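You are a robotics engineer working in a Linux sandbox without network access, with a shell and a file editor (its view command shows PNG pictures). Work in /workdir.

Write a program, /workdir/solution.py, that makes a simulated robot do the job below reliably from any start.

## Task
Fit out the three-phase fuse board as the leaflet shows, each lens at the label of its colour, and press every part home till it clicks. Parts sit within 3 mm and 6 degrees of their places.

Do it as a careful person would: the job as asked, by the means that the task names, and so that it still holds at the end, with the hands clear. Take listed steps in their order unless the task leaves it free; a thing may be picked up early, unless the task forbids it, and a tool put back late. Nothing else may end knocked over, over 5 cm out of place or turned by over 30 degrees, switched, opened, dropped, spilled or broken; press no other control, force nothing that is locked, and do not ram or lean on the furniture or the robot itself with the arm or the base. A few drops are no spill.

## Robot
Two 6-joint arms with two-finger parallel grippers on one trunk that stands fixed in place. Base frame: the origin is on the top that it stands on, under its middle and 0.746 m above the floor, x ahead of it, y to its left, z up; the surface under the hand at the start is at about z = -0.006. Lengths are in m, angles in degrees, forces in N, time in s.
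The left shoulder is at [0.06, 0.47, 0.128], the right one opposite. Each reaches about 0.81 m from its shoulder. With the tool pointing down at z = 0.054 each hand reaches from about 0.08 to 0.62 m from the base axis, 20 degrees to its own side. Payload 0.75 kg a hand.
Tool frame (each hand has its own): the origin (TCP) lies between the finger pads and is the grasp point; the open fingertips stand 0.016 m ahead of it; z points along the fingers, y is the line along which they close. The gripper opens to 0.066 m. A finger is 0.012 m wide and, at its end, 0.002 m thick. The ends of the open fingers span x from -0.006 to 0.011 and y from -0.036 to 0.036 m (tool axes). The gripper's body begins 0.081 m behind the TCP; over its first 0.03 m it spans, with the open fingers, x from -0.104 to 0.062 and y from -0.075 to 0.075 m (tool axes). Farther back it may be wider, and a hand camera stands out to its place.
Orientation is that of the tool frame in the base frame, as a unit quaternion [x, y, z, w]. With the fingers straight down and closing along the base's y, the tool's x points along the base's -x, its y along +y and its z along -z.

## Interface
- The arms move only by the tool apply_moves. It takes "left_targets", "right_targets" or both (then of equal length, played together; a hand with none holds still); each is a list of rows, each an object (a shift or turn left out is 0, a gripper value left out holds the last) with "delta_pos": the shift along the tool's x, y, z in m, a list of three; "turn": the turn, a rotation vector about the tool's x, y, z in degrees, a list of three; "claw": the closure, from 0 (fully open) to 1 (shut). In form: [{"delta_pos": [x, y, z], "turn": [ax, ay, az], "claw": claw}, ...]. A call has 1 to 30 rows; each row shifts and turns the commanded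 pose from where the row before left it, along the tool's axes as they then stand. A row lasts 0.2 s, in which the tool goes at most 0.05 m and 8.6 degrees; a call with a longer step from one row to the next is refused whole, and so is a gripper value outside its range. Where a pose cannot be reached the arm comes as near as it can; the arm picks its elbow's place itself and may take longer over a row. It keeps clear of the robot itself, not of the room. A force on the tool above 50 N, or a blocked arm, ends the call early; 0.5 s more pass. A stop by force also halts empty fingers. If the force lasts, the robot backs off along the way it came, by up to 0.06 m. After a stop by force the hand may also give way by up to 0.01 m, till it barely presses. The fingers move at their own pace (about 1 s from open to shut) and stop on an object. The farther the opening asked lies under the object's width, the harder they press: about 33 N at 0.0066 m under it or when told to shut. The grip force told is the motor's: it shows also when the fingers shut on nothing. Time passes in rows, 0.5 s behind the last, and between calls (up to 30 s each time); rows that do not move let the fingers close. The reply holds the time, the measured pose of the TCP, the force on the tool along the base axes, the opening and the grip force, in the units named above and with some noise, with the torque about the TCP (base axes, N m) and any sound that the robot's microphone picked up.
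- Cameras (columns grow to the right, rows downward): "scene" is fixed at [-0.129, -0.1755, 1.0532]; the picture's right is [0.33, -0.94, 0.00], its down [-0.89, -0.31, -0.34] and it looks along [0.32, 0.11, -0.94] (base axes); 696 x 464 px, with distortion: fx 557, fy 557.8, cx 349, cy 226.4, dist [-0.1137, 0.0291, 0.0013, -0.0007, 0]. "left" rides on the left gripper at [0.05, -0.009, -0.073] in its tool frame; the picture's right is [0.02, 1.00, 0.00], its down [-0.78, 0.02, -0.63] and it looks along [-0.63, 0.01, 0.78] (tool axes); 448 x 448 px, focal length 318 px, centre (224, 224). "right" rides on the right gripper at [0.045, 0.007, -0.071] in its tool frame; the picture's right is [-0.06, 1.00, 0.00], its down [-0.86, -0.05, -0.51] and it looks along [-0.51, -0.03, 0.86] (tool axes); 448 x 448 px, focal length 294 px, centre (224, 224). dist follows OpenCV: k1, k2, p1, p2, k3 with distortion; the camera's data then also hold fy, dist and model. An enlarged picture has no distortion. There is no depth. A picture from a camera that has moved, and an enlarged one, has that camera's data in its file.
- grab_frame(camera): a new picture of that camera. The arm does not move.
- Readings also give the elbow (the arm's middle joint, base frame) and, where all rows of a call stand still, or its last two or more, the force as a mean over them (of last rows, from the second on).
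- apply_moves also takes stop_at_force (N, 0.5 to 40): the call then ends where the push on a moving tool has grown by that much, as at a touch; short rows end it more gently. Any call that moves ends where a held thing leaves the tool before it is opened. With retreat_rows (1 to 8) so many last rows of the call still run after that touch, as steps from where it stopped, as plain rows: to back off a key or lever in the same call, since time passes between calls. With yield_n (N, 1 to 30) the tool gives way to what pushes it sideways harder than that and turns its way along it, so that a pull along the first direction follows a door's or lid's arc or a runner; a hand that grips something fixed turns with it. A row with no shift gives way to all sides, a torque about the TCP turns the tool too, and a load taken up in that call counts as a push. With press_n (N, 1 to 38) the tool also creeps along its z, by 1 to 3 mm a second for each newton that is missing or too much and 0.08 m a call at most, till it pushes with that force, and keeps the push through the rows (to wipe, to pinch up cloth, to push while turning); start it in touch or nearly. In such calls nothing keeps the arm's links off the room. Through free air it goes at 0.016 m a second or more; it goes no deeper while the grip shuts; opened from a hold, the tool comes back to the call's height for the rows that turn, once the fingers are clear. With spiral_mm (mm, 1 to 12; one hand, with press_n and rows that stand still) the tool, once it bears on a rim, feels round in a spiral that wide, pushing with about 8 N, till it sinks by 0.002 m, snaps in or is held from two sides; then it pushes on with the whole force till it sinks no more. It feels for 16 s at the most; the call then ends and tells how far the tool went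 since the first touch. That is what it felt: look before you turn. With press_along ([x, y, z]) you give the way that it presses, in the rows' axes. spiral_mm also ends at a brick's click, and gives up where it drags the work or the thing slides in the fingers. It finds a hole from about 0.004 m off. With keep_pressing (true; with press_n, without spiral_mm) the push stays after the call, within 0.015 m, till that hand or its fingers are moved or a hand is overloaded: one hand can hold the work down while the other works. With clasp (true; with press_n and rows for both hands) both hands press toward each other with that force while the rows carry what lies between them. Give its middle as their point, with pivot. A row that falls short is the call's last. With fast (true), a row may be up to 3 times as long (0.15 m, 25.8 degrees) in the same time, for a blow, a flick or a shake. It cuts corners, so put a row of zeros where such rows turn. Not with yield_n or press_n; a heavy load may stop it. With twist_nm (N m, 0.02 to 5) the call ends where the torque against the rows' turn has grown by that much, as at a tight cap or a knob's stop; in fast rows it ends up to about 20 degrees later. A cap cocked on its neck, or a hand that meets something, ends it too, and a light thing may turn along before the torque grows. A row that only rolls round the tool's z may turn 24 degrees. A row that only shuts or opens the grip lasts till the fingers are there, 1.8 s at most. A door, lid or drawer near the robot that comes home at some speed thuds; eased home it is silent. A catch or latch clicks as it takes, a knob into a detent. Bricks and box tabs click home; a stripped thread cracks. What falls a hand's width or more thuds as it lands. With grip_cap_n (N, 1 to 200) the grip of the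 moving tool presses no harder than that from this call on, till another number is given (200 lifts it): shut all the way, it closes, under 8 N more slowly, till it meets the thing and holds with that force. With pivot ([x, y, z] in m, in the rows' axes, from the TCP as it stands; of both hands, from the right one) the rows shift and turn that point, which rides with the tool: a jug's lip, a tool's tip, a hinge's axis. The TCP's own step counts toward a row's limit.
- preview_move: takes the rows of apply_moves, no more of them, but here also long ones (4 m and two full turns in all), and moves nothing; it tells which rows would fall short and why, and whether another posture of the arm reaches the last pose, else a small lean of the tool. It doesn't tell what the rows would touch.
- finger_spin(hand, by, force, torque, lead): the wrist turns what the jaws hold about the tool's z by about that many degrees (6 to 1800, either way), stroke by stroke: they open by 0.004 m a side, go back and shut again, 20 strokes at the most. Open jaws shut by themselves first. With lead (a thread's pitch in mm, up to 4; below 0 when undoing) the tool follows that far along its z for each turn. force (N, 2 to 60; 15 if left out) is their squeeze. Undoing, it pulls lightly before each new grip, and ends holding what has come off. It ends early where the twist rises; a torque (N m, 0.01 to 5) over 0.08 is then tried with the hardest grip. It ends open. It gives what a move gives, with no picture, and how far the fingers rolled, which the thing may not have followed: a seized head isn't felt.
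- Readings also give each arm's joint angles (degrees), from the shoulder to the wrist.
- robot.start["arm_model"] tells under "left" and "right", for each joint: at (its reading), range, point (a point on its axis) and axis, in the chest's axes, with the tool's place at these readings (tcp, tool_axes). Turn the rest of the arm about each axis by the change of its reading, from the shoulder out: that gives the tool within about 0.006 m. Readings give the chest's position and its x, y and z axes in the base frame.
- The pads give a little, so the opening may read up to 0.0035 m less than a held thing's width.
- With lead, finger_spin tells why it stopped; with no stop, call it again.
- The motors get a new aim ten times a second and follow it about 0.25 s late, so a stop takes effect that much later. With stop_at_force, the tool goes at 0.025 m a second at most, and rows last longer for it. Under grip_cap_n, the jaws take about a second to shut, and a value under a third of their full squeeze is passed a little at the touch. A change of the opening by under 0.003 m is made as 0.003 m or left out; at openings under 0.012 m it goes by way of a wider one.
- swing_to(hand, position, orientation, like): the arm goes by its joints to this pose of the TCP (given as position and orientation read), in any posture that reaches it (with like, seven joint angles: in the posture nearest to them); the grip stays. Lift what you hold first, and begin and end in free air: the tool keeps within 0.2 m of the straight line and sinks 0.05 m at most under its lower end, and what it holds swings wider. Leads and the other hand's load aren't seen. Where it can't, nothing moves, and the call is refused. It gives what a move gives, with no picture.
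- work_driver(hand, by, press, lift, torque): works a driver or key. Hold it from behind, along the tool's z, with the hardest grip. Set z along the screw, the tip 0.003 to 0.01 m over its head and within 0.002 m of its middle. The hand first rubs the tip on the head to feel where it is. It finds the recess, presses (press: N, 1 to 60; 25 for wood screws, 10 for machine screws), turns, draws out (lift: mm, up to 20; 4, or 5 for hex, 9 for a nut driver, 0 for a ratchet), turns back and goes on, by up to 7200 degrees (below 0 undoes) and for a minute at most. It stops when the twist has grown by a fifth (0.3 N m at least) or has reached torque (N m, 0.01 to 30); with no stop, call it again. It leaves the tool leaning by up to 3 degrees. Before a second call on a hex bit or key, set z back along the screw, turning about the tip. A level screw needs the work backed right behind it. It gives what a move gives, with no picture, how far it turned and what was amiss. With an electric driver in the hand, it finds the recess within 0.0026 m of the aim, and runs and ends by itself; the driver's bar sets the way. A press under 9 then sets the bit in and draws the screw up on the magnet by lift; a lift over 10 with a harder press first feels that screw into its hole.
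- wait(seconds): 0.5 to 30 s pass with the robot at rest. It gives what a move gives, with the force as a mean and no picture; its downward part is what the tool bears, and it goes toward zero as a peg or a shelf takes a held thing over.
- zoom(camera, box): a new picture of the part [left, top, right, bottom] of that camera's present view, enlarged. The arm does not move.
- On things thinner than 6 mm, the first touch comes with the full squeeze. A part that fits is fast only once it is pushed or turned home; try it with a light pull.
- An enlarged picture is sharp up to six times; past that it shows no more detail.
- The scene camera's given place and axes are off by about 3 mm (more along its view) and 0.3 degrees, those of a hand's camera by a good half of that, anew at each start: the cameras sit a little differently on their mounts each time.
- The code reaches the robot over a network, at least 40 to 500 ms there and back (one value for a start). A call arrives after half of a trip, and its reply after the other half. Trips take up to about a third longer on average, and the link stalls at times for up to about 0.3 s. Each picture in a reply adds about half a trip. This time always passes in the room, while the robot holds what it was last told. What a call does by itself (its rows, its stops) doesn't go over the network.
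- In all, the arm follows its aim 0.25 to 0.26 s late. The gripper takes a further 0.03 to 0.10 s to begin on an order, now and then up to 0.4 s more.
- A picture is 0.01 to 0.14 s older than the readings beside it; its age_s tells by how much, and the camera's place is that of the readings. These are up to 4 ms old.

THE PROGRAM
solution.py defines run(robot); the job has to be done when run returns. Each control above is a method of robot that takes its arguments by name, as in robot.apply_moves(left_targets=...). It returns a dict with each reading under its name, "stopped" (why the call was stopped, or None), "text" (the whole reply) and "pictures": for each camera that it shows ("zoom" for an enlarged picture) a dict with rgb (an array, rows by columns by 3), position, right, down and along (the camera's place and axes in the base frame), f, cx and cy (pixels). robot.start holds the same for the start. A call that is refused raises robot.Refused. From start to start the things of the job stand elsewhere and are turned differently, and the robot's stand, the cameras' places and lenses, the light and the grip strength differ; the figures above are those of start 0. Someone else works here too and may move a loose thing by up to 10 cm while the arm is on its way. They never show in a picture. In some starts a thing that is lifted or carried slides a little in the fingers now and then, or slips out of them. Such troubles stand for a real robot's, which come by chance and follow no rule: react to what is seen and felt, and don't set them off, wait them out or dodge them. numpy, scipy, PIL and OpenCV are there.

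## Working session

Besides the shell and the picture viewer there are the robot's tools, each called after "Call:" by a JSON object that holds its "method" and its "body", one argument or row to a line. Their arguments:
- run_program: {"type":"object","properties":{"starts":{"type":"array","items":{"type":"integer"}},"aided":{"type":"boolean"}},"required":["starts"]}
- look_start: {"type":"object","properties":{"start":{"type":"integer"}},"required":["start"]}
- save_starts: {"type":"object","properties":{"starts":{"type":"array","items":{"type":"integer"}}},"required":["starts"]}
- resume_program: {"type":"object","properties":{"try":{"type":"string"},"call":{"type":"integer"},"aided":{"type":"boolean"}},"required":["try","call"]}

Start 0 reads:
clock: 0.0
left_position: [0.2887, 0.0261, 0.2596]
left_orientation: [0.004, 1.0, 0.017, -0.009]
left_force: [-0.4, 0.6, -2.3]
left_torque: [0.09, 0.04, 0.01]
left_opening: 0.0659
left_gripper_force: 0.0
left_joint angles: [62.7, 46.1, 0.0, 10.3, 0.1, 125.9, 62.3]
left_elbow: [0.178, 0.2409, 0.293]
right_position: [0.3487, -0.3896, 0.2696]
right_orientation: [0.0, 1.0, -0.003, -0.009]
right_force: [-0.6, -0.7, -0.1]
right_torque: [0.02, 0.01, -0.01]
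right_opening: 0.0659
right_gripper_force: 0.0
right_joint angles: [15.5, -10.2, 0.0, 93.4, 0.0, 97.9, 15.5]
right_elbow: [0.066, -0.4681, 0.4339]
chest position: [-0.0001, 0.0001, 0.128]
chest axes: [[1.0, 0.0003, 0.0], [-0.0003, 1.0, 0.0], [0.0, 0.0, 1.0]]
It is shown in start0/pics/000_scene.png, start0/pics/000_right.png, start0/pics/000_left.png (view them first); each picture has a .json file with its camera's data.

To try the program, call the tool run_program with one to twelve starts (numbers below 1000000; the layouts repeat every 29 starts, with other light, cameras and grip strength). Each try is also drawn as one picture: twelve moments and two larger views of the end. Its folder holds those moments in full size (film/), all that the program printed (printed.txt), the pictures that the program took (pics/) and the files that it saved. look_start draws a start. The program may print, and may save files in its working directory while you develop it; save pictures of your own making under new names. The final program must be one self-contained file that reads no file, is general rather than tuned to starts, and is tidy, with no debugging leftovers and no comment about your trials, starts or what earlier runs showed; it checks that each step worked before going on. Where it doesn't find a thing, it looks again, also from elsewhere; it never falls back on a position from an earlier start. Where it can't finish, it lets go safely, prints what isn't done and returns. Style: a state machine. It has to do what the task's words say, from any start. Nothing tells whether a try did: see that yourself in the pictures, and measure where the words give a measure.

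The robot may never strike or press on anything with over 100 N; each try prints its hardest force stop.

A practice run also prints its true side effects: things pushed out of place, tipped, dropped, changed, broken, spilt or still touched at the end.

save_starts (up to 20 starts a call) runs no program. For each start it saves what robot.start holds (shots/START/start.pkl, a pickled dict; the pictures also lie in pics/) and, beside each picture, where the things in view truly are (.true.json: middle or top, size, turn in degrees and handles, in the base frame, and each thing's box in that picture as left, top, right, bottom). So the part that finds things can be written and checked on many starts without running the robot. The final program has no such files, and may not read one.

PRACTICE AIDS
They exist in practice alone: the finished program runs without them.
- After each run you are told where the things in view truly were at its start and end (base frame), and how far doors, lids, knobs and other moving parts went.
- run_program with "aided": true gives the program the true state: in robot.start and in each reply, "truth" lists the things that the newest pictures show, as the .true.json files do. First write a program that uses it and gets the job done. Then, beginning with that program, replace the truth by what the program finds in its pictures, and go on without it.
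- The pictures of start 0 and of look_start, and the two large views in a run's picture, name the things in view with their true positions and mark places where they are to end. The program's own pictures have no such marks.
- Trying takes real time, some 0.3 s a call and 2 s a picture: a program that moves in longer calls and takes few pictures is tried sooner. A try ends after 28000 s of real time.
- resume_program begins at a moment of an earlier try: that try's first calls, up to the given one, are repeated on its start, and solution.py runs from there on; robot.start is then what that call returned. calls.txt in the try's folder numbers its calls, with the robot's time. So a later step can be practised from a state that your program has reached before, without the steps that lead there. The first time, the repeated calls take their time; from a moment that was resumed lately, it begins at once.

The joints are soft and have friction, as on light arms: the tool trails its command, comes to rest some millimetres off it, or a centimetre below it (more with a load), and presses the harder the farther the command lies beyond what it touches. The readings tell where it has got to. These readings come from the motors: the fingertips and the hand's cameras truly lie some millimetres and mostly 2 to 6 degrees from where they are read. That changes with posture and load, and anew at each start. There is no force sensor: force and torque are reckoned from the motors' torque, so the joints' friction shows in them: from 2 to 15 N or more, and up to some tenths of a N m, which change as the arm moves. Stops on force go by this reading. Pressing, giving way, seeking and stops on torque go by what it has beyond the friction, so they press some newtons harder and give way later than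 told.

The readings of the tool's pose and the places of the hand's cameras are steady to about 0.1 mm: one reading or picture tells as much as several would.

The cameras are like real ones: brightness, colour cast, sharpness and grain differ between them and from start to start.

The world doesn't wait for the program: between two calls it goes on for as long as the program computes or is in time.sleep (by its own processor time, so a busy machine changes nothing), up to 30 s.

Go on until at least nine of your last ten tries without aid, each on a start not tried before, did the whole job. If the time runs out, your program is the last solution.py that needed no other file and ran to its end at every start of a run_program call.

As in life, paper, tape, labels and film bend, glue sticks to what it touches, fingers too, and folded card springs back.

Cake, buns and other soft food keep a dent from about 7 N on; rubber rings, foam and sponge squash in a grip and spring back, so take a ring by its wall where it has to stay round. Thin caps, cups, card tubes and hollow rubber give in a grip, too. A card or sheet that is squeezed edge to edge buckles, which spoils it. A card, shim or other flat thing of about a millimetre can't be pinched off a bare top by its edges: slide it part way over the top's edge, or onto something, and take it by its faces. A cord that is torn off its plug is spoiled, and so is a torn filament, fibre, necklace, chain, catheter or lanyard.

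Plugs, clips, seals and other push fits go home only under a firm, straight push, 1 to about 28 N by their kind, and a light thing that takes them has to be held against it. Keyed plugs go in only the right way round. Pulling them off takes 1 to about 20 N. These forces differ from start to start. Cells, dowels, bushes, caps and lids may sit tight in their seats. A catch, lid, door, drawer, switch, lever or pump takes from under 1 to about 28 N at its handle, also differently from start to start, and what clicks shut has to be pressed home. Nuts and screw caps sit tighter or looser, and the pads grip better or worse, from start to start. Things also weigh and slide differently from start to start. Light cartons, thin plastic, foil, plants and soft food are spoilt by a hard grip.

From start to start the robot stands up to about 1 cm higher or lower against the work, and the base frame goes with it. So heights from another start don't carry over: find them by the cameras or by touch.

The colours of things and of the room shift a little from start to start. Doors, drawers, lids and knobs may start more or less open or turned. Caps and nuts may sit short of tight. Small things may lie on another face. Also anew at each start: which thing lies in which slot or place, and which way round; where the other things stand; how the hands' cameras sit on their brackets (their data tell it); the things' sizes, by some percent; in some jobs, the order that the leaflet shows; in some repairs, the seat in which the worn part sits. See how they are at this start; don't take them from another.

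```bash
cd /workdir; ls -laR . | head -50; cat start0/pics/*.json; nproc; free -g; python3 -c "import cv2, numpy, scipy; print(cv2.__version__, numpy.__version__, scipy.__version__)"; pip list 2>/dev/null
```

```text
.:
total 16
drwxr-xr-x  4 agent agent 4096 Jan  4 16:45 .
drwxr-xr-x 22 root  root  4096 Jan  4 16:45 ..
drwxr-xr-x  2 agent agent 4096 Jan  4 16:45 pics
drwxr-xr-x  3 agent agent 4096 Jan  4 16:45 start0

./pics:
total 8
drwxr-xr-x 2 agent agent 4096 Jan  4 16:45 .
drwxr-xr-x 4 agent agent 4096 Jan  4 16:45 ..

./start0:
total 12
drwxr-xr-x 3 agent agent 4096 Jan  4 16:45 .
drwxr-xr-x 4 agent agent 4096 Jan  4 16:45 ..
drwxr-xr-x 2 agent agent 4096 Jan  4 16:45 pics

./start0/pics:
total 1140
drwxr-xr-x 2 agent agent   4096 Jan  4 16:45 .
drwxr-xr-x 3 agent agent   4096 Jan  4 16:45 ..
-rw-r--r-- 1 agent agent    197 Jan  1  1970 000_left.json
-rw-r--r-- 1 agent agent 293155 Jan  1  1970 000_left.png
-rw-r--r-- 1 agent agent    200 Jan  1  1970 000_right.json
-rw-r--r-- 1 agent agent 292926 Jan  1  1970 000_right.png
-rw-r--r-- 1 agent agent    277 Jan  1  1970 000_scene.json
-rw-r--r-- 1 agent agent 553079 Jan  1  1970 000_scene.png
{"position": [0.2394, 0.0157, 0.3341], "right": [-0.0131, 0.9994, 0.0316], "down": [0.7886, -0.0091, 0.6149], "along": [0.6148, 0.033, -0.788], "f": 317.9, "cx": 224.0, "cy": 224.0, "age_s": 0.033}{"position": [0.3055, -0.3823, 0.3398], "right": [0.0548, 0.9985, -0.0034], "down": [0.8673, -0.046, 0.4956], "along": [0.4947, -0.0301, -0.8685], "f": 294.1, "cx": 224.0, "cy": 224.0, "age_s": 0.043}{"position": [-0.129, -0.1755, 1.0532], "right": [0.3329, -0.943, 0.0], "down": [-0.8862, -0.3128, -0.3418], "along": [0.3223, 0.1138, -0.9398], "f": 557.0, "cx": 349.0, "cy": 226.4, "fy": 557.8, "dist": [-0.1137, 0.0291, 0.0013, -0.0007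, 0], "model": "radial", "age_s": 0.124}2
               total        used        free      shared  buff/cache   available
Mem:               3           0           3           0           0           3
Swap:              0           0           0
4.12.0 2.3.5 1.16.1
```

View /workdir/start0/pics/000_scene.png

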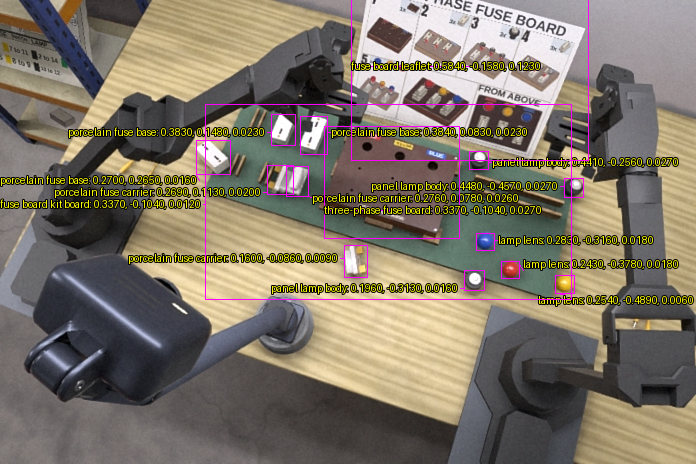

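View /workdir/start0/pics/000_right.png

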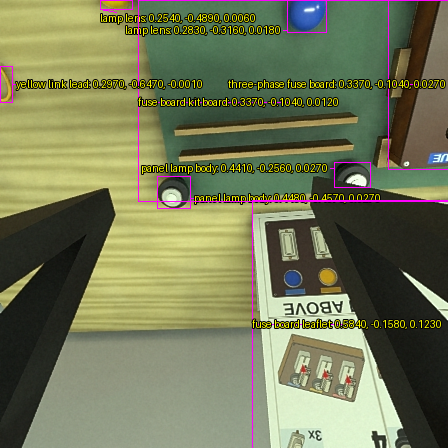

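View /workdir/start0/pics/000_left.png

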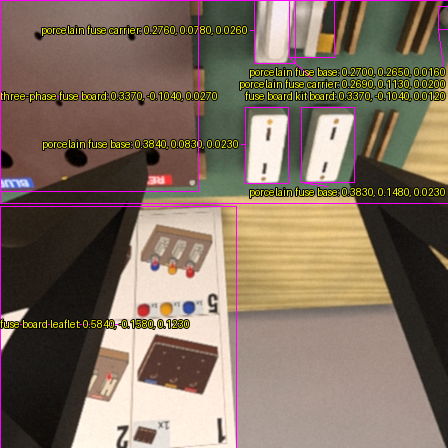

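Call:
{"method": "save_starts", "body": {
  "starts": [0,1,2,3,4,5,6,7,8,9,10,11,12,13,14,15,16,17,18,19]
}}

```text
shots/0: start.pkl, pics/000_scene.true.json, pics/000_right.true.json, pics/000_left.true.json
shots/1: start.pkl, pics/000_scene.true.json, pics/000_right.true.json, pics/000_left.true.json
shots/2: start.pkl, pics/000_scene.true.json, pics/000_right.true.json, pics/000_left.true.json
shots/3: start.pkl, pics/000_scene.true.json, pics/000_right.true.json, pics/000_left.true.json
shots/4: start.pkl, pics/000_scene.true.json, pics/000_right.true.json, pics/000_left.true.json
shots/5: start.pkl, pics/000_scene.true.json, pics/000_right.true.json, pics/000_left.true.json
shots/6: start.pkl, pics/000_scene.true.json, pics/000_right.true.json, pics/000_left.true.json
shots/7: start.pkl, pics/000_scene.true.json, pics/000_right.true.json, pics/000_left.true.json
shots/8: start.pkl, pics/000_scene.true.json, pics/000_right.true.json, pics/000_left.true.json
shots/9: start.pkl, pics/000_scene.true.json, pics/000_right.true.json, pics/000_left.true.json
shots/10: start.pkl, pics/000_scene.true.json, pics/000_right.true.json, pics/000_left.true.json
shots/11: start.pkl, pics/000_scene.true.json, pics/000_right.true.json, pics/000_left.true.json
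shots/12: start.pkl, pics/000_scene.true.json, pics/000_right.true.json, pics/000_left.true.json
shots/13: start.pkl, pics/000_scene.true.json, pics/000_right.true.json, pics/000_left.true.json
shots/14: start.pkl, pics/000_scene.true.json, pics/000_right.true.json, pics/000_left.true.json
shots/15: start.pkl, pics/000_scene.true.json, pics/000_right.true.json, pics/000_left.true.json
shots/16: start.pkl, pics/000_scene.true.json, pics/000_right.true.json, pics/000_left.true.json
shots/17: start.pkl, pics/000_scene.true.json, pics/000_right.true.json, pics/000_left.true.json
shots/18: start.pkl, pics/000_scene.true.json, pics/000_right.true.json, pics/000_left.true.json
shots/19: start.pkl, pics/000_scene.true.json, pics/000_right.true.json, pics/000_left.true.json
```

```bash
cd /workdir; ls shots/0 shots/0/pics; cat shots/0/pics/000_scene.true.json; echo; python3 -c "
import pickle
d=pickle.load(open('shots/0/start.pkl','rb'))
for k,v in d.items():
    if k=='pictures':
        for c,p in v.items(): print(c,{a:(b.shape if a=='rgb' else b) for a,b in p.items()})
    else: print(k,repr(v))
"; python3 --version; python3 -c "import matplotlib" ; python3 -c "import torch"; python3 -c "import sklearn"; python3 -c "import mujoco"; python3 -c "import numba"; which gcc g++ cc
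```

```text
shots/0:
pics
start.pkl

shots/0/pics:
000_left.json
000_left.png
000_left.true.json
000_right.json
000_right.png
000_right.true.json
000_scene.json
000_scene.png
000_scene.true.json
{"time_s": 0.0, "things": [{"name": "porcelain fuse base", "centre": [0.27, 0.265, 0.016], "size": [0.034, 0.075, 0.032], "yaw": 151.0, "tilt": 15, "foot_top_z": [-0.01, 0.042], "box": [196, 140, 230, 174]}, {"name": "porcelain fuse base", "centre": [0.383, 0.148, 0.023], "size": [0.034, 0.075, 0.032], "yaw": -89.0, "tilt": 0, "foot_top_z": [0.008, 0.039], "box": [271, 114, 295, 145]}, {"name": "porcelain fuse base", "centre": [0.384, 0.083, 0.023], "size": [0.034, 0.075, 0.032], "yaw": -89.0, "tilt": 0, "foot_top_z": [0.008, 0.039], "box": [300, 116, 327, 154]}, {"name": "panel lamp body", "centre": [0.441, -0.256, 0.027], "size": [0.036, 0.036, 0.043], "yaw": 14.0, "tilt": 0, "foot_top_z": [0.006, 0.049], "box": [469, 151, 488, 169]}, {"name": "panel lamp body", "centre": [0.448, -0.457, 0.027], "size": [0.036, 0.036, 0.043], "yaw": 22.0, "tilt": 0, "foot_top_z": [0.006, 0.049], "box": [564, 178, 583, 197]}, {"name": "panel lamp body", "centre": [0.196, -0.313, 0.016], "size": [0.036, 0.036, 0.043], "yaw": -99.0, "tilt": 0, "foot_top_z": [-0.006, 0.037], "box": [464, 270, 484, 290]}, {"name": "porcelain fuse carrier", "centre": [0.16, -0.086, 0.009], "size": [0.029, 0.057, 0.037], "yaw": 117.0, "tilt": 111, "foot_top_z": [-0.011, 0.029], "box": [344, 245, 367, 277]}, {"name": "porcelain fuse carrier", "centre": [0.269, 0.113, 0.02], "size": [0.029, 0.057, 0.037], "yaw": 91.0, "tilt": 111, "foot_top_z": [0.0, 0.04], "box": [267, 165, 293, 194]}, {"name": "porcelain fuse carrier", "centre": [0.276, 0.078, 0.026], "size": [0.029, 0.057, 0.037], "yaw": -89.0, "tilt": 0, "foot_top_z":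 [0.008, 0.045], "box": [286, 166, 308, 196]}, {"name": "lamp lens", "centre": [0.243, -0.378, 0.018], "size": [0.032, 0.032, 0.024], "yaw": 43.0, "tilt": 0, "foot_top_z": [0.006, 0.029], "box": [501, 261, 519, 278]}, {"name": "lamp lens", "centre": [0.254, -0.489, 0.006], "size": [0.032, 0.032, 0.024], "yaw": -155.0, "tilt": 0, "foot_top_z": [-0.006, 0.018], "box": [555, 275, 574, 293]}, {"name": "lamp lens", "centre": [0.283, -0.316, 0.018], "size": [0.032, 0.032, 0.024], "yaw": 94.0, "tilt": 0, "foot_top_z": [0.006, 0.029], "box": [476, 233, 494, 250]}, {"name": "three-phase fuse board", "centre": [0.337, -0.104, 0.027], "size": [0.229, 0.172, 0.042], "yaw": -89.0, "tilt": 0, "foot_top_z": [0.006, 0.048], "box": [324, 126, 459, 238]}, {"name": "fuse board kit board", "centre": [0.337, -0.104, 0.012], "size": [0.726, 0.258, 0.036], "yaw": -89.0, "tilt": 0, "foot_top_z": [-0.006, 0.031], "box": [205, 104, 571, 299]}, {"name": "yellow link lead", "centre": [0.297, -0.647, -0.001], "corners": [[0.235, -0.668, -0.001], [0.235, -0.668, -0.001], [0.34, -0.648, -0.001], [0.337, -0.625, 0.003]], "top_z": 0.004}, {"name": "fuse board leaflet", "centre": [0.584, -0.158, 0.123], "size": [0.407, 0.187, 0.257], "yaw": -88.0, "tilt": 0, "foot_top_z": [-0.006, 0.251], "box": [351, -22, 588, 160]}]}
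stopped None
text 'clock: 0.0\nleft_position: [0.2887, 0.0261, 0.2596]\nleft_orientation: [0.004, 1.0, 0.017, -0.009]\nleft_force: [-0.4, 0.6, -2.3]\nleft_torque: [0.09, 0.04, 0.01]\nleft_opening: 0.0659\nleft_gripper_force: 0.0\nleft_joint angles: [62.7, 46.1, 0.0, 10.3, 0.1, 125.9, 62.3]\nleft_elbow: [0.178, 0.2409, 0.293]\nright_position: [0.3487, -0.3896, 0.2696]\nright_orientation: [0.0, 1.0, -0.003, -0.009]\nright_force: [-0.6, -0.7, -0.1]\nright_torque: [0.02, 0.01, -0.01]\nright_opening: 0.0659\nright_gripper_force: 0.0\nright_joint angles: [15.5, -10.2, 0.0, 93.4, 0.0, 97.9, 15.5]\nright_elbow: [0.066, -0.4681, 0.4339]\nchest position: [-0.0001, 0.0001, 0.128]\nchest axes: [[1.0, 0.0003, 0.0], [-0.0003, 1.0, 0.0], [0.0, 0.0, 1.0]]'
clock 0.0
left_position [0.2887, 0.0261, 0.2596]
left_orientation [0.004, 1.0, 0.017, -0.009]
left_force [-0.4, 0.6, -2.3]
left_torque [0.09, 0.04, 0.01]
left_opening 0.0659
left_gripper_force 0.0
left_joint angles [62.7, 46.1, 0.0, 10.3, 0.1, 125.9, 62.3]
left_elbow [0.178, 0.2409, 0.293]
right_position [0.3487, -0.3896, 0.2696]
right_orientation [0.0, 1.0, -0.003, -0.009]
right_force [-0.6, -0.7, -0.1]
right_torque [0.02, 0.01, -0.01]
right_opening 0.0659
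right_gripper_force 0.0
right_joint angles [15.5, -10.2, 0.0, 93.4, 0.0, 97.9, 15.5]
right_elbow [0.066, -0.4681, 0.4339]
chest position [-0.0001, 0.0001, 0.128]
chest axes [[1.0, 0.0003, 0.0], [-0.0003, 1.0, 0.0], [0.0, 0.0, 1.0]]
scene {'position': array([-0.129 , -0.1755,  1.0532]), 'right': array([ 0.3329, -0.943 ,  0.    ]), 'down': array([-0.8862, -0.3128, -0.3418]), 'along': array([ 0.3223,  0.1138, -0.9398]), 'f': 557.0, 'cx': 349.0, 'cy': 226.4, 'fy': 557.8, 'dist': array([-0.1137,  0.0291,  0.0013, -0.0007,  0.    ]), 'model': 'radial', 'age_s': 0.124, 'rgb': (464, 696, 3)}
right {'position': array([ 0.3055, -0.3823,  0.3398]), 'right': array([ 0.0548,  0.9985, -0.0034]), 'down': array([ 0.8673, -0.046 ,  0.4956]), 'along': array([ 0.4947, -0.0301, -0.8685]), 'f': 294.1, 'cx': 224.0, 'cy': 224.0, 'age_s': 0.043, 'rgb': (448, 448, 3)}
left {'position': array([0.2394, 0.0157, 0.3341]), 'right': array([-0.0131,  0.9994,  0.0316]), 'down': array([ 0.7886, -0.0091,  0.6149]), 'along': array([ 0.6148,  0.033 , -0.788 ]), 'f': 317.9, 'cx': 224.0, 'cy': 224.0, 'age_s': 0.033, 'rgb': (448, 448, 3)}
arm_model {'left': {'at': [62.71, 46.06, 0.0, 10.35, 0.08, 125.86, 62.28], 'range': [[-175.0, 175.0], [-104.0, 70.0], [0.0, 0.0], [2.0, 178.0], [-175.0, 175.0], [-105.0, 126.0], [-175.0, 175.0]], 'point': [[0.06, 0.47, -0.048], [0.06, 0.47, 0.0], [0.06, 0.47, 0.0], [0.178, 0.2413, 0.1653], [0.2543, 0.0932, 0.276], [0.2925, 0.0192, 0.3313], [0.2905, 0.0228, 0.2266]], 'axis': [[0.0, 0.0, -1.0], [0.8887, 0.4584, 0.0], [0.0, 0.0, 0.0], [0.8887, 0.4584, 0.0], [-0.3819, 0.7403, -0.5532], [0.8891, 0.4577, -0.0011], [0.0191, -0.0346, 0.9992]], 'slides': [False, False, False, False, False, False, False], 'tcp': [0.2888, 0.0261, 0.1317], 'tool_axes': [[-0.9998, 0.0072, 0.0186], [0.0079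, 0.9994, 0.0345], [-0.0183, 0.0346, -0.9992]]}, 'right': {'at': [15.53, -10.18, 0.0, 93.44, 0.03, 97.91, 15.46], 'range': [[-175.0, 175.0], [-104.0, 70.0], [0.0, 0.0], [2.0, 178.0], [-175.0, 175.0], [-105.0, 126.0], [-175.0, 175.0]], 'point': [[0.06, -0.47, -0.048], [0.06, -0.47, 0.0], [0.06, -0.47, 0.0], [0.0654, -0.4685, 0.3058], [0.2567, -0.4153, 0.3293], [0.3524, -0.3888, 0.3411], [0.3504, -0.3893, 0.2363]], 'axis': [[0.0, 0.0, 1.0], [-0.2677, 0.9635, 0.0], [0.0, 0.0, 0.0], [-0.2677, 0.9635, 0.0], [0.9568, 0.2658, 0.1174], [-0.2677, 0.9635, 0.0005], [-0.0197, -0.005, -0.9998]], 'slides': [False, False, False, False, False, False, False], 'tcp': [0.3486, -0.3898, 0.1414], 'tool_axes': [[-0.9998, -0.0004, 0.0189], [-0.0005, 1.0, -0.005], [-0.0189, -0.005, -0.9998]]}}
Python 3.13.15Traceback (most recent call last):
  File "<string>", line 1, in <module>
    import matplotlib
ModuleNotFoundError: No module named 'matplotlib'
Traceback (most recent call last):
  File "<string>", line 1, in <module>
    import torch
ModuleNotFoundError: No module named 'torch'
Traceback (most recent call last):
  File "<string>", line 1, in <module>
    import sklearn
ModuleNotFoundError: No module named 'sklearn'
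Traceback (most recent call last):
  File "<string>", line 1, in <module>
    import numba
ModuleNotFoundError: No module named 'numba'
which: no gcc in (/usr/local/sbin:/usr/local/bin:/usr/sbin:/usr/bin:/sbin:/bin)
which: no g++ in (/usr/local/sbin:/usr/local/bin:/usr/sbin:/usr/bin:/sbin:/bin)
which: no cc in (/usr/local/sbin:/usr/local/bin:/usr/sbin:/usr/bin:/sbin:/bin)
```

View /workdir/shots/0/pics/000_scene.png

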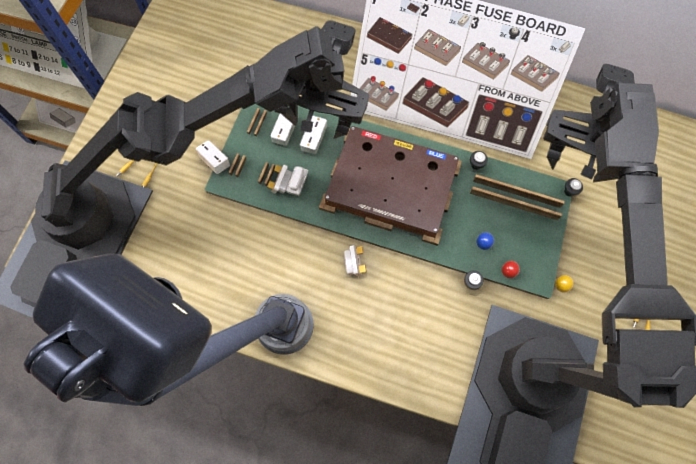

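```bash
cd /workdir; mkdir -p tmp; cat > tools.py <<'EOF'
import numpy as np, cv2, json, pickle, glob, os
from PIL import Image
def montage(files, cols, out, crop=None, scale=1.0, labels=None):
    ims=[]
    for i,f in enumerate(files):
        im=cv2.imread(f) if isinstance(f,str) else f.copy()
        if crop: im=im[crop[1]:crop[3],crop[0]:crop[2]]
        if scale!=1: im=cv2.resize(im,None,fx=scale,fy=scale,interpolation=cv2.INTER_CUBIC if scale>1 else cv2.INTER_AREA)
        im=np.ascontiguousarray(im)
        if labels: cv2.putText(im,str(labels[i]),(3,14),cv2.FONT_HERSHEY_SIMPLEX,0.5,(255,0,255),1,cv2.LINE_AA)
        ims.append(im)
    h=max(i.shape[0] for i in ims); w=max(i.shape[1] for i in ims)
    rows=(len(ims)+cols-1)//cols
    M=np.zeros((rows*h,cols*w,3),np.uint8)
    for k,im in enumerate(ims):
        r,c=divmod(k,cols); M[r*h:r*h+im.shape[0],c*w:c*w+im.shape[1]]=im
    cv2.imwrite(out,M)
EOF
python3 -c "
from tools import *
montage([f'shots/{i}/pics/000_scene.png' for i in range(1,7)],2,'tmp/m1.png',labels=range(1,7))
montage([f'shots/{i}/pics/000_scene.png' for i in range(7,13)],2,'tmp/m2.png',labels=range(7,13))
montage([f'shots/{i}/pics/000_scene.png' for i in range(13,19)],2,'tmp/m3.png',labels=range(13,19))
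for i in range(20):
    print(i)
    for t in json.load(open(f'shots/{i}/pics/000_scene.true.json'))['things']:
        print('   ',t['name'][-14:],t['centre'],t.get('size'),t.get('yaw'),t.get('tilt'),t.get('foot_top_z'))
" > tmp/list.txt; head -150 tmp/list.txt
```

```text
0
    lain fuse base [0.27, 0.265, 0.016] [0.034, 0.075, 0.032] 151.0 15 [-0.01, 0.042]
    lain fuse base [0.383, 0.148, 0.023] [0.034, 0.075, 0.032] -89.0 0 [0.008, 0.039]
    lain fuse base [0.384, 0.083, 0.023] [0.034, 0.075, 0.032] -89.0 0 [0.008, 0.039]
    anel lamp body [0.441, -0.256, 0.027] [0.036, 0.036, 0.043] 14.0 0 [0.006, 0.049]
    anel lamp body [0.448, -0.457, 0.027] [0.036, 0.036, 0.043] 22.0 0 [0.006, 0.049]
    anel lamp body [0.196, -0.313, 0.016] [0.036, 0.036, 0.043] -99.0 0 [-0.006, 0.037]
    n fuse carrier [0.16, -0.086, 0.009] [0.029, 0.057, 0.037] 117.0 111 [-0.011, 0.029]
    n fuse carrier [0.269, 0.113, 0.02] [0.029, 0.057, 0.037] 91.0 111 [0.0, 0.04]
    n fuse carrier [0.276, 0.078, 0.026] [0.029, 0.057, 0.037] -89.0 0 [0.008, 0.045]
    lamp lens [0.243, -0.378, 0.018] [0.032, 0.032, 0.024] 43.0 0 [0.006, 0.029]
    lamp lens [0.254, -0.489, 0.006] [0.032, 0.032, 0.024] -155.0 0 [-0.006, 0.018]
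    lamp lens [0.283, -0.316, 0.018] [0.032, 0.032, 0.024] 94.0 0 [0.006, 0.029]
    ase fuse board [0.337, -0.104, 0.027] [0.229, 0.172, 0.042] -89.0 0 [0.006, 0.048]
    oard kit board [0.337, -0.104, 0.012] [0.726, 0.258, 0.036] -89.0 0 [-0.006, 0.031]
    llow link lead [0.297, -0.647, -0.001] None None None None
     board leaflet [0.584, -0.158, 0.123] [0.407, 0.187, 0.257] -88.0 0 [-0.006, 0.251]
1
    lain fuse base [0.416, 0.356, 0.024] [0.036, 0.078, 0.033] 4.0 0 [0.007, 0.04]
    lain fuse base [0.373, 0.273, 0.02] [0.036, 0.078, 0.033] 82.0 29 [-0.003, 0.044]
    lain fuse base [0.434, 0.195, 0.022] [0.036, 0.078, 0.033] 113.0 0 [0.005, 0.038]
    anel lamp body [0.445, -0.176, 0.028] [0.038, 0.038, 0.045] -52.0 0 [0.005, 0.05]
    anel lamp body [0.441, -0.297, 0.028] [0.038, 0.038, 0.045] 20.0 0 [0.005, 0.05]
    n fuse carrier [0.301, 0.39, 0.02] [0.03, 0.06, 0.039] 55.0 111 [0.0, 0.041]
    n fuse carrier [0.175, 0.334, 0.013] [0.03, 0.06, 0.039] 141.0 180 [-0.007, 0.032]
    n fuse carrier [0.287, 0.186, 0.02] [0.03, 0.06, 0.039] -56.0 111 [0.0, 0.041]
    lamp lens [0.292, -0.266, 0.018] [0.033, 0.033, 0.025] -65.0 0 [0.005, 0.03]
    lamp lens [0.3, -0.169, 0.018] [0.033, 0.033, 0.025] -170.0 0 [0.005, 0.03]
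    lamp lens [0.231, -0.286, 0.018] [0.033, 0.033, 0.025] -168.0 0 [0.005, 0.03]
    ase fuse board [0.341, 0.032, 0.027] [0.24, 0.18, 0.044] -89.0 0 [0.005, 0.049]
    oard kit board [0.341, 0.032, 0.012] [0.759, 0.27, 0.038] -89.0 0 [-0.007, 0.031]
     board leaflet [0.598, 0.035, 0.136] [0.452, 0.207, 0.285] -89.0 0 [-0.007, 0.278]
    llow link plug [0.197, 0.542, -0.002] [0.009, 0.009, 0.046] 95.0 90 [-0.007, 0.003]
    llow link lead [0.258, 0.582, -0.005] None None None None
2
    lain fuse base [0.46, 0.248, 0.02] [0.034, 0.073, 0.031] -61.0 16 [-0.005, 0.046]
    lain fuse base [0.203, -0.031, 0.026] [0.034, 0.073, 0.031] 179.0 0 [0.011, 0.041]
    lain fuse base [0.368, 0.152, 0.025] [0.034, 0.073, 0.031] 76.0 29 [0.003, 0.047]
    anel lamp body [0.399, -0.245, 0.032] [0.035, 0.035, 0.042] 148.0 0 [0.011, 0.053]
    anel lamp body [0.42, -0.42, 0.032] [0.035, 0.035, 0.042] -166.0 0 [0.011, 0.053]
    anel lamp body [0.396, -0.331, 0.032] [0.035, 0.035, 0.042] 65.0 0 [0.011, 0.053]
    n fuse carrier [0.324, 0.263, 0.025] [0.028, 0.056, 0.036] 25.0 111 [0.005, 0.044]
    n fuse carrier [0.246, 0.25, 0.025] [0.028, 0.056, 0.036] 164.0 111 [0.005, 0.044]
    n fuse carrier [0.277, 0.124, 0.031] [0.028, 0.056, 0.036] 4.0 0 [0.013, 0.049]
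    lamp lens [0.298, -0.245, 0.022] [0.031, 0.031, 0.023] -157.0 0 [0.011, 0.034]
    lamp lens [0.174, -0.379, 0.022] [0.031, 0.031, 0.023] -6.0 0 [0.011, 0.034]
    lamp lens [0.262, -0.279, 0.022] [0.031, 0.031, 0.023] -52.0 0 [0.011, 0.034]
    ase fuse board [0.321, -0.06, 0.031] [0.224, 0.168, 0.041] -94.0 0 [0.011, 0.052]
    oard kit board [0.321, -0.06, 0.017] [0.709, 0.252, 0.035] -94.0 0 [0.0, 0.035]
     board leaflet [0.572, -0.113, 0.124] [0.395, 0.181, 0.25] -91.0 0 [0.0, 0.249]
    llow link plug [0.258, 0.425, 0.004] [0.009, 0.009, 0.047] 110.0 90 [-0.001, 0.009]
3
    lain fuse base [0.463, 0.438, 0.012] [0.034, 0.074, 0.031] 56.0 14 [-0.012, 0.037]
    lain fuse base [0.429, 0.253, 0.017] [0.034, 0.074, 0.031] 110.0 29 [-0.005, 0.039]
    anel lamp body [0.419, -0.111, 0.025] [0.036, 0.036, 0.043] 69.0 5 [0.001, 0.048]
    anel lamp body [0.427, -0.19, 0.024] [0.036, 0.036, 0.043] 7.0 0 [0.003, 0.045]
    anel lamp body [0.465, -0.279, 0.013] [0.036, 0.036, 0.043] -111.0 0 [-0.009, 0.034]
    n fuse carrier [0.312, 0.373, 0.017] [0.028, 0.057, 0.037] 14.0 111 [-0.003, 0.037]
    n fuse carrier [0.209, 0.422, 0.017] [0.028, 0.057, 0.037] -20.0 111 [-0.003, 0.037]
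    n fuse carrier [0.308, 0.259, 0.017] [0.028, 0.057, 0.037] -54.0 111 [-0.003, 0.037]
    lamp lens [0.23, -0.135, 0.014] [0.031, 0.031, 0.023] 66.0 0 [0.003, 0.026]
    lamp lens [0.276, -0.253, 0.014] [0.031, 0.031, 0.023] 5.0 0 [0.003, 0.026]
    lamp lens [0.316, -0.105, 0.014] [0.031, 0.031, 0.023] 178.0 0 [0.003, 0.026]
    ase fuse board [0.336, 0.096, 0.023] [0.227, 0.17, 0.042] -89.0 0 [0.003, 0.044]
    oard kit board [0.336, 0.096, 0.009] [0.719, 0.255, 0.036] -89.0 0 [-0.009, 0.027]
     board leaflet [0.602, 0.157, 0.117] [0.397, 0.182, 0.251] -85.0 0 [-0.009, 0.242]
    llow link plug [0.252, 0.607, -0.004] [0.009, 0.009, 0.046] 118.0 90 [-0.009, 0.001]
4
    lain fuse base [0.222, 0.338, 0.009] [0.035, 0.076, 0.032] 104.0 0 [-0.007, 0.025]
    lain fuse base [0.373, 0.251, 0.023] [0.035, 0.076, 0.032] 148.0 0 [0.007, 0.039]
    lain fuse base [0.393, 0.14, 0.023] [0.035, 0.076, 0.032] 164.0 0 [0.007, 0.039]
    anel lamp body [0.437, -0.197, 0.027] [0.037, 0.037, 0.044] 14.0 6 [0.003, 0.052]
    anel lamp body [0.483, -0.271, 0.027] [0.037, 0.037, 0.044] -147.0 0 [0.005, 0.049]
    anel lamp body [0.387, -0.327, 0.027] [0.037, 0.037, 0.044] -61.0 5 [0.003, 0.052]
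    n fuse carrier [0.232, 0.274, 0.02] [0.029, 0.058, 0.038] 135.0 111 [0.0, 0.04]
    n fuse carrier [0.505, 0.254, 0.008] [0.029, 0.058, 0.038] -119.0 111 [-0.012, 0.028]
    n fuse carrier [0.289, 0.136, 0.026] [0.029, 0.058, 0.038] 6.0 0 [0.007, 0.045]
    lamp lens [0.254, -0.327, 0.017] [0.032, 0.032, 0.024] 87.0 0 [0.005, 0.029]
    lamp lens [0.259, -0.475, 0.005] [0.032, 0.032, 0.024] 38.0 180 [-0.007, 0.017]
    lamp lens [0.329, -0.231, 0.017] [0.032, 0.032, 0.024] 91.0 0 [0.005, 0.029]
    ase fuse board [0.354, -0.049, 0.026] [0.232, 0.174, 0.043] -88.0 0 [0.005, 0.048]
    oard kit board [0.354, -0.049, 0.012] [0.736, 0.261, 0.037] -88.0 0 [-0.007, 0.03]
     board leaflet [0.615, -0.044, 0.13] [0.431, 0.198, 0.273] -87.0 0 [-0.007, 0.266]
    llow link plug [0.222, 0.453, -0.002] [0.009, 0.009, 0.047] 100.0 90 [-0.007, 0.003]
5
    lain fuse base [0.287, 0.297, 0.026] [0.035, 0.075, 0.032] -82.0 0 [0.01, 0.042]
    lain fuse base [0.176, 0.24, 0.026] [0.035, 0.075, 0.032] 150.0 0 [0.01, 0.042]
    lain fuse base [0.356, 0.132, 0.028] [0.035, 0.075, 0.032] -120.0 0 [0.012, 0.044]
    anel lamp body [0.444, -0.213, 0.033] [0.037, 0.037, 0.043] 141.0 5 [0.008, 0.057]
    anel lamp body [0.499, -0.365, 0.032] [0.037, 0.037, 0.043] 112.0 0 [0.01, 0.053]
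    anel lamp body [0.367, -0.377, 0.032] [0.037, 0.037, 0.043] -106.0 0 [0.01, 0.053]
    n fuse carrier [0.255, 0.211, 0.025] [0.029, 0.058, 0.038] 75.0 91 [0.01, 0.04]
    n fuse carrier [0.385, 0.359, 0.017] [0.029, 0.058, 0.038] 80.0 180 [-0.002, 0.036]
    n fuse carrier [0.257, 0.113, 0.031] [0.029, 0.058, 0.038] -165.0 0 [0.012, 0.05]
    lamp lens [0.312, -0.265, 0.022] [0.032, 0.032, 0.024] 127.0 0 [0.01, 0.034]
    lamp lens [0.261, -0.403, 0.022] [0.032, 0.032, 0.024] -79.0 0 [0.01, 0.034]
    lamp lens [0.276, -0.35, 0.022] [0.032, 0.032, 0.024] 148.0 0 [0.01, 0.034]
    ase fuse board [0.336, -0.062, 0.031] [0.232, 0.174, 0.043] -81.0 0 [0.01, 0.053]
    oard kit board [0.336, -0.062, 0.017] [0.734, 0.261, 0.037] -81.0 0 [-0.002, 0.035]
     board leaflet [0.588, -0.053, 0.14] [0.447, 0.205, 0.283] -80.0 0 [-0.002, 0.281]
    llow link plug [0.179, 0.422, 0.003] [0.009, 0.009, 0.046] 101.0 90 [-0.002, 0.008]
6
    lain fuse base [0.364, 0.215, 0.021] [0.035, 0.075, 0.032] -13.0 15 [-0.005, 0.047]
    lain fuse base [0.392, 0.108, 0.028] [0.035, 0.075, 0.032] -93.0 0 [0.013, 0.044]
    lain fuse base [0.442, 0.034, 0.025] [0.035, 0.075, 0.032] 31.0 29 [0.003, 0.048]
    anel lamp body [0.439, -0.324, 0.032] [0.037, 0.037, 0.043] -35.0 0 [0.011, 0.054]
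    anel lamp body [0.409, -0.524, 0.021] [0.037, 0.037, 0.043] -62.0 0 [-0.001, 0.042]
    anel lamp body [0.167, -0.209, 0.021] [0.037, 0.037, 0.043] 34.0 0 [-0.001, 0.042]
    n fuse carrier [0.52, 0.166, 0.014] [0.029, 0.058, 0.038] 140.0 111 [-0.006, 0.034]
    n fuse carrier [0.27, 0.25, 0.014] [0.029, 0.058, 0.038] -94.0 111 [-0.006, 0.034]
    n fuse carrier [0.338, 0.053, 0.025] [0.029, 0.058, 0.038] 140.0 111 [0.005, 0.045]
    lamp lens [0.21, -0.377, 0.023] [0.032, 0.032, 0.024] -99.0 0 [0.011, 0.035]
    lamp lens [0.286, -0.308, 0.023] [0.032, 0.032, 0.024] 45.0 0 [0.011, 0.035]
    lamp lens [0.249, -0.459, 0.023] [0.032, 0.032, 0.024] 43.0 0 [0.011, 0.035]
    ase fuse board [0.326, -0.141, 0.032] [0.231, 0.174, 0.042] -93.0 0 [0.011, 0.053]
    oard kit board [0.326, -0.141, 0.017] [0.733, 0.26, 0.037] -93.0 0 [-0.001, 0.036]
     board leaflet [0.589, -0.151, 0.138] [0.439, 0.201, 0.277] -93.0 0 [-0.001, 0.277]
    llow link lead [0.27, 0.338, 0.001] None None None None
7
    lain fuse base [0.156, 0.161, 0.012] [0.034, 0.073, 0.031] 11.0 29 [-0.009, 0.034]
    lain fuse base [0.465, 0.206, 0.019] [0.034, 0.073, 0.031] 69.0 34 [-0.009, 0.047]
    lain fuse base [0.408, 0.02, 0.024] [0.034, 0.073, 0.031] 86.0 29 [0.002, 0.046]
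    anel lamp body [0.445, -0.232, 0.03] [0.036, 0.036, 0.042] -105.0 0 [0.009, 0.052]
    anel lamp body [0.202, -0.327, 0.03] [0.036, 0.036, 0.042] -50.0 0 [0.009, 0.052]
    anel lamp body [0.305, -0.374, 0.03] [0.036, 0.036, 0.042] -108.0 0 [0.009, 0.052]
    n fuse carrier [0.239, 0.223, 0.024] [0.028, 0.056, 0.037] 1.0 111 [0.004, 0.043]
    n fuse carrier [0.362, 0.251, 0.018] [0.028, 0.056, 0.037] 112.0 114 [-0.008, 0.044]
    n fuse carrier [0.27, 0.052, 0.029] [0.028, 0.056, 0.037] 85.0 0 [0.011, 0.048]
    lamp lens [0.213, -0.415, 0.021] [0.031, 0.031, 0.023] -82.0 0 [0.009, 0.033]
    lamp lens [0.307, -0.291, 0.021] [0.031, 0.031, 0.023] -98.0 0 [0.009, 0.033]
    lamp lens [0.214, -0.48, 0.021] [0.031, 0.031, 0.023] 99.0 0 [0.009, 0.033]
    ase fuse board [0.32, -0.128, 0.03] [0.226, 0.169, 0.041] -89.0 0 [0.009, 0.051]
    oard kit board [0.32, -0.128, 0.016] [0.715, 0.254, 0.036] -89.0 0 [-0.002, 0.034]
     board leaflet [0.58, -0.111, 0.14] [0.45, 0.206, 0.284] -90.0 0 [-0.002, 0.282]
    llow link lead [0.291, 0.362, 0.0] None None None None
8
    lain fuse base [0.427, 0.357, 0.009] [0.035, 0.075, 0.032] 170.0 3 [-0.009, 0.027]
    lain fuse base [0.243, 0.347, 0.007] [0.035, 0.075, 0.032] -91.0 29 [-0.016, 0.029]
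    lain fuse base [0.392, 0.15, 0.021] [0.035, 0.075, 0.032] 149.0 0 [0.006, 0.037]
    anel lamp body [0.447, -0.198, 0.025] [0.037, 0.037, 0.043] 40.0 0 [0.004, 0.047]
    anel lamp body [0.357, -0.418, 0.014] [0.037, 0.037, 0.043] -59.0 0 [-0.008, 0.035]
    anel lamp body [0.449, -0.362, 0.025] [0.037, 0.037, 0.043] 75.0 0 [0.004, 0.047]
    n fuse carrier [0.178, -0.036, 0.007] [0.029, 0.058, 0.038] 41.0 111 [-0.013, 0.027]
    n fuse carrier [0.299, 0.125, 0.018] [0.029, 0.058, 0.038] -79.0 111 [-0.002, 0.038]
    lamp lens [0.219, -0.296, 0.016] [0.032, 0.032, 0.024] 115.0 0 [0.004, 0.028]
    lamp lens [0.319, -0.234, 0.016] [0.032, 0.032, 0.024] 163.0 0 [0.004, 0.028]
    lamp lens [0.22, -0.4, 0.016] [0.032, 0.032, 0.024] 109.0 0 [0.004, 0.028]
    ase fuse board [0.338, -0.039, 0.025] [0.231, 0.174, 0.042] -91.0 0 [0.004, 0.046]
    oard kit board [0.338, -0.039, 0.01] [0.733, 0.26, 0.037] -91.0 0 [-0.008, 0.029]
     board leaflet [0.605, -0.067, 0.12] [0.406, 0.186, 0.256] -93.0 0 [-0.008, 0.249]
```

Call:
{"method": "save_starts", "body": {
  "starts": [20,21,22,23,24,25,26,27,28,29,30,31,32,33,34,35,36,37,38,39]
}}

```text
shots/20: start.pkl, pics/000_scene.true.json, pics/000_right.true.json, pics/000_left.true.json
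shots/21: start.pkl, pics/000_scene.true.json, pics/000_right.true.json, pics/000_left.true.json
shots/22: start.pkl, pics/000_scene.true.json, pics/000_right.true.json, pics/000_left.true.json
shots/23: start.pkl, pics/000_scene.true.json, pics/000_right.true.json, pics/000_left.true.json
shots/24: start.pkl, pics/000_scene.true.json, pics/000_right.true.json, pics/000_left.true.json
shots/25: start.pkl, pics/000_scene.true.json, pics/000_right.true.json, pics/000_left.true.json
shots/26: start.pkl, pics/000_scene.true.json, pics/000_right.true.json, pics/000_left.true.json
shots/27: start.pkl, pics/000_scene.true.json, pics/000_right.true.json, pics/000_left.true.json
shots/28: start.pkl, pics/000_scene.true.json, pics/000_right.true.json, pics/000_left.true.json
shots/29: start.pkl, pics/000_scene.true.json, pics/000_right.true.json, pics/000_left.true.json
shots/30: start.pkl, pics/000_scene.true.json, pics/000_right.true.json, pics/000_left.true.json
shots/31: start.pkl, pics/000_scene.true.json, pics/000_right.true.json, pics/000_left.true.json
shots/32: start.pkl, pics/000_scene.true.json, pics/000_right.true.json, pics/000_left.true.json
shots/33: start.pkl, pics/000_scene.true.json, pics/000_right.true.json, pics/000_left.true.json
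shots/34: start.pkl, pics/000_scene.true.json, pics/000_right.true.json, pics/000_left.true.json
shots/35: start.pkl, pics/000_scene.true.json, pics/000_right.true.json, pics/000_left.true.json
shots/36: start.pkl, pics/000_scene.true.json, pics/000_right.true.json, pics/000_left.true.json
shots/37: start.pkl, pics/000_scene.true.json, pics/000_right.true.json, pics/000_left.true.json
shots/38: start.pkl, pics/000_scene.true.json, pics/000_right.true.json, pics/000_left.true.json
shots/39: start.pkl, pics/000_scene.true.json, pics/000_right.true.json, pics/000_left.true.json
```

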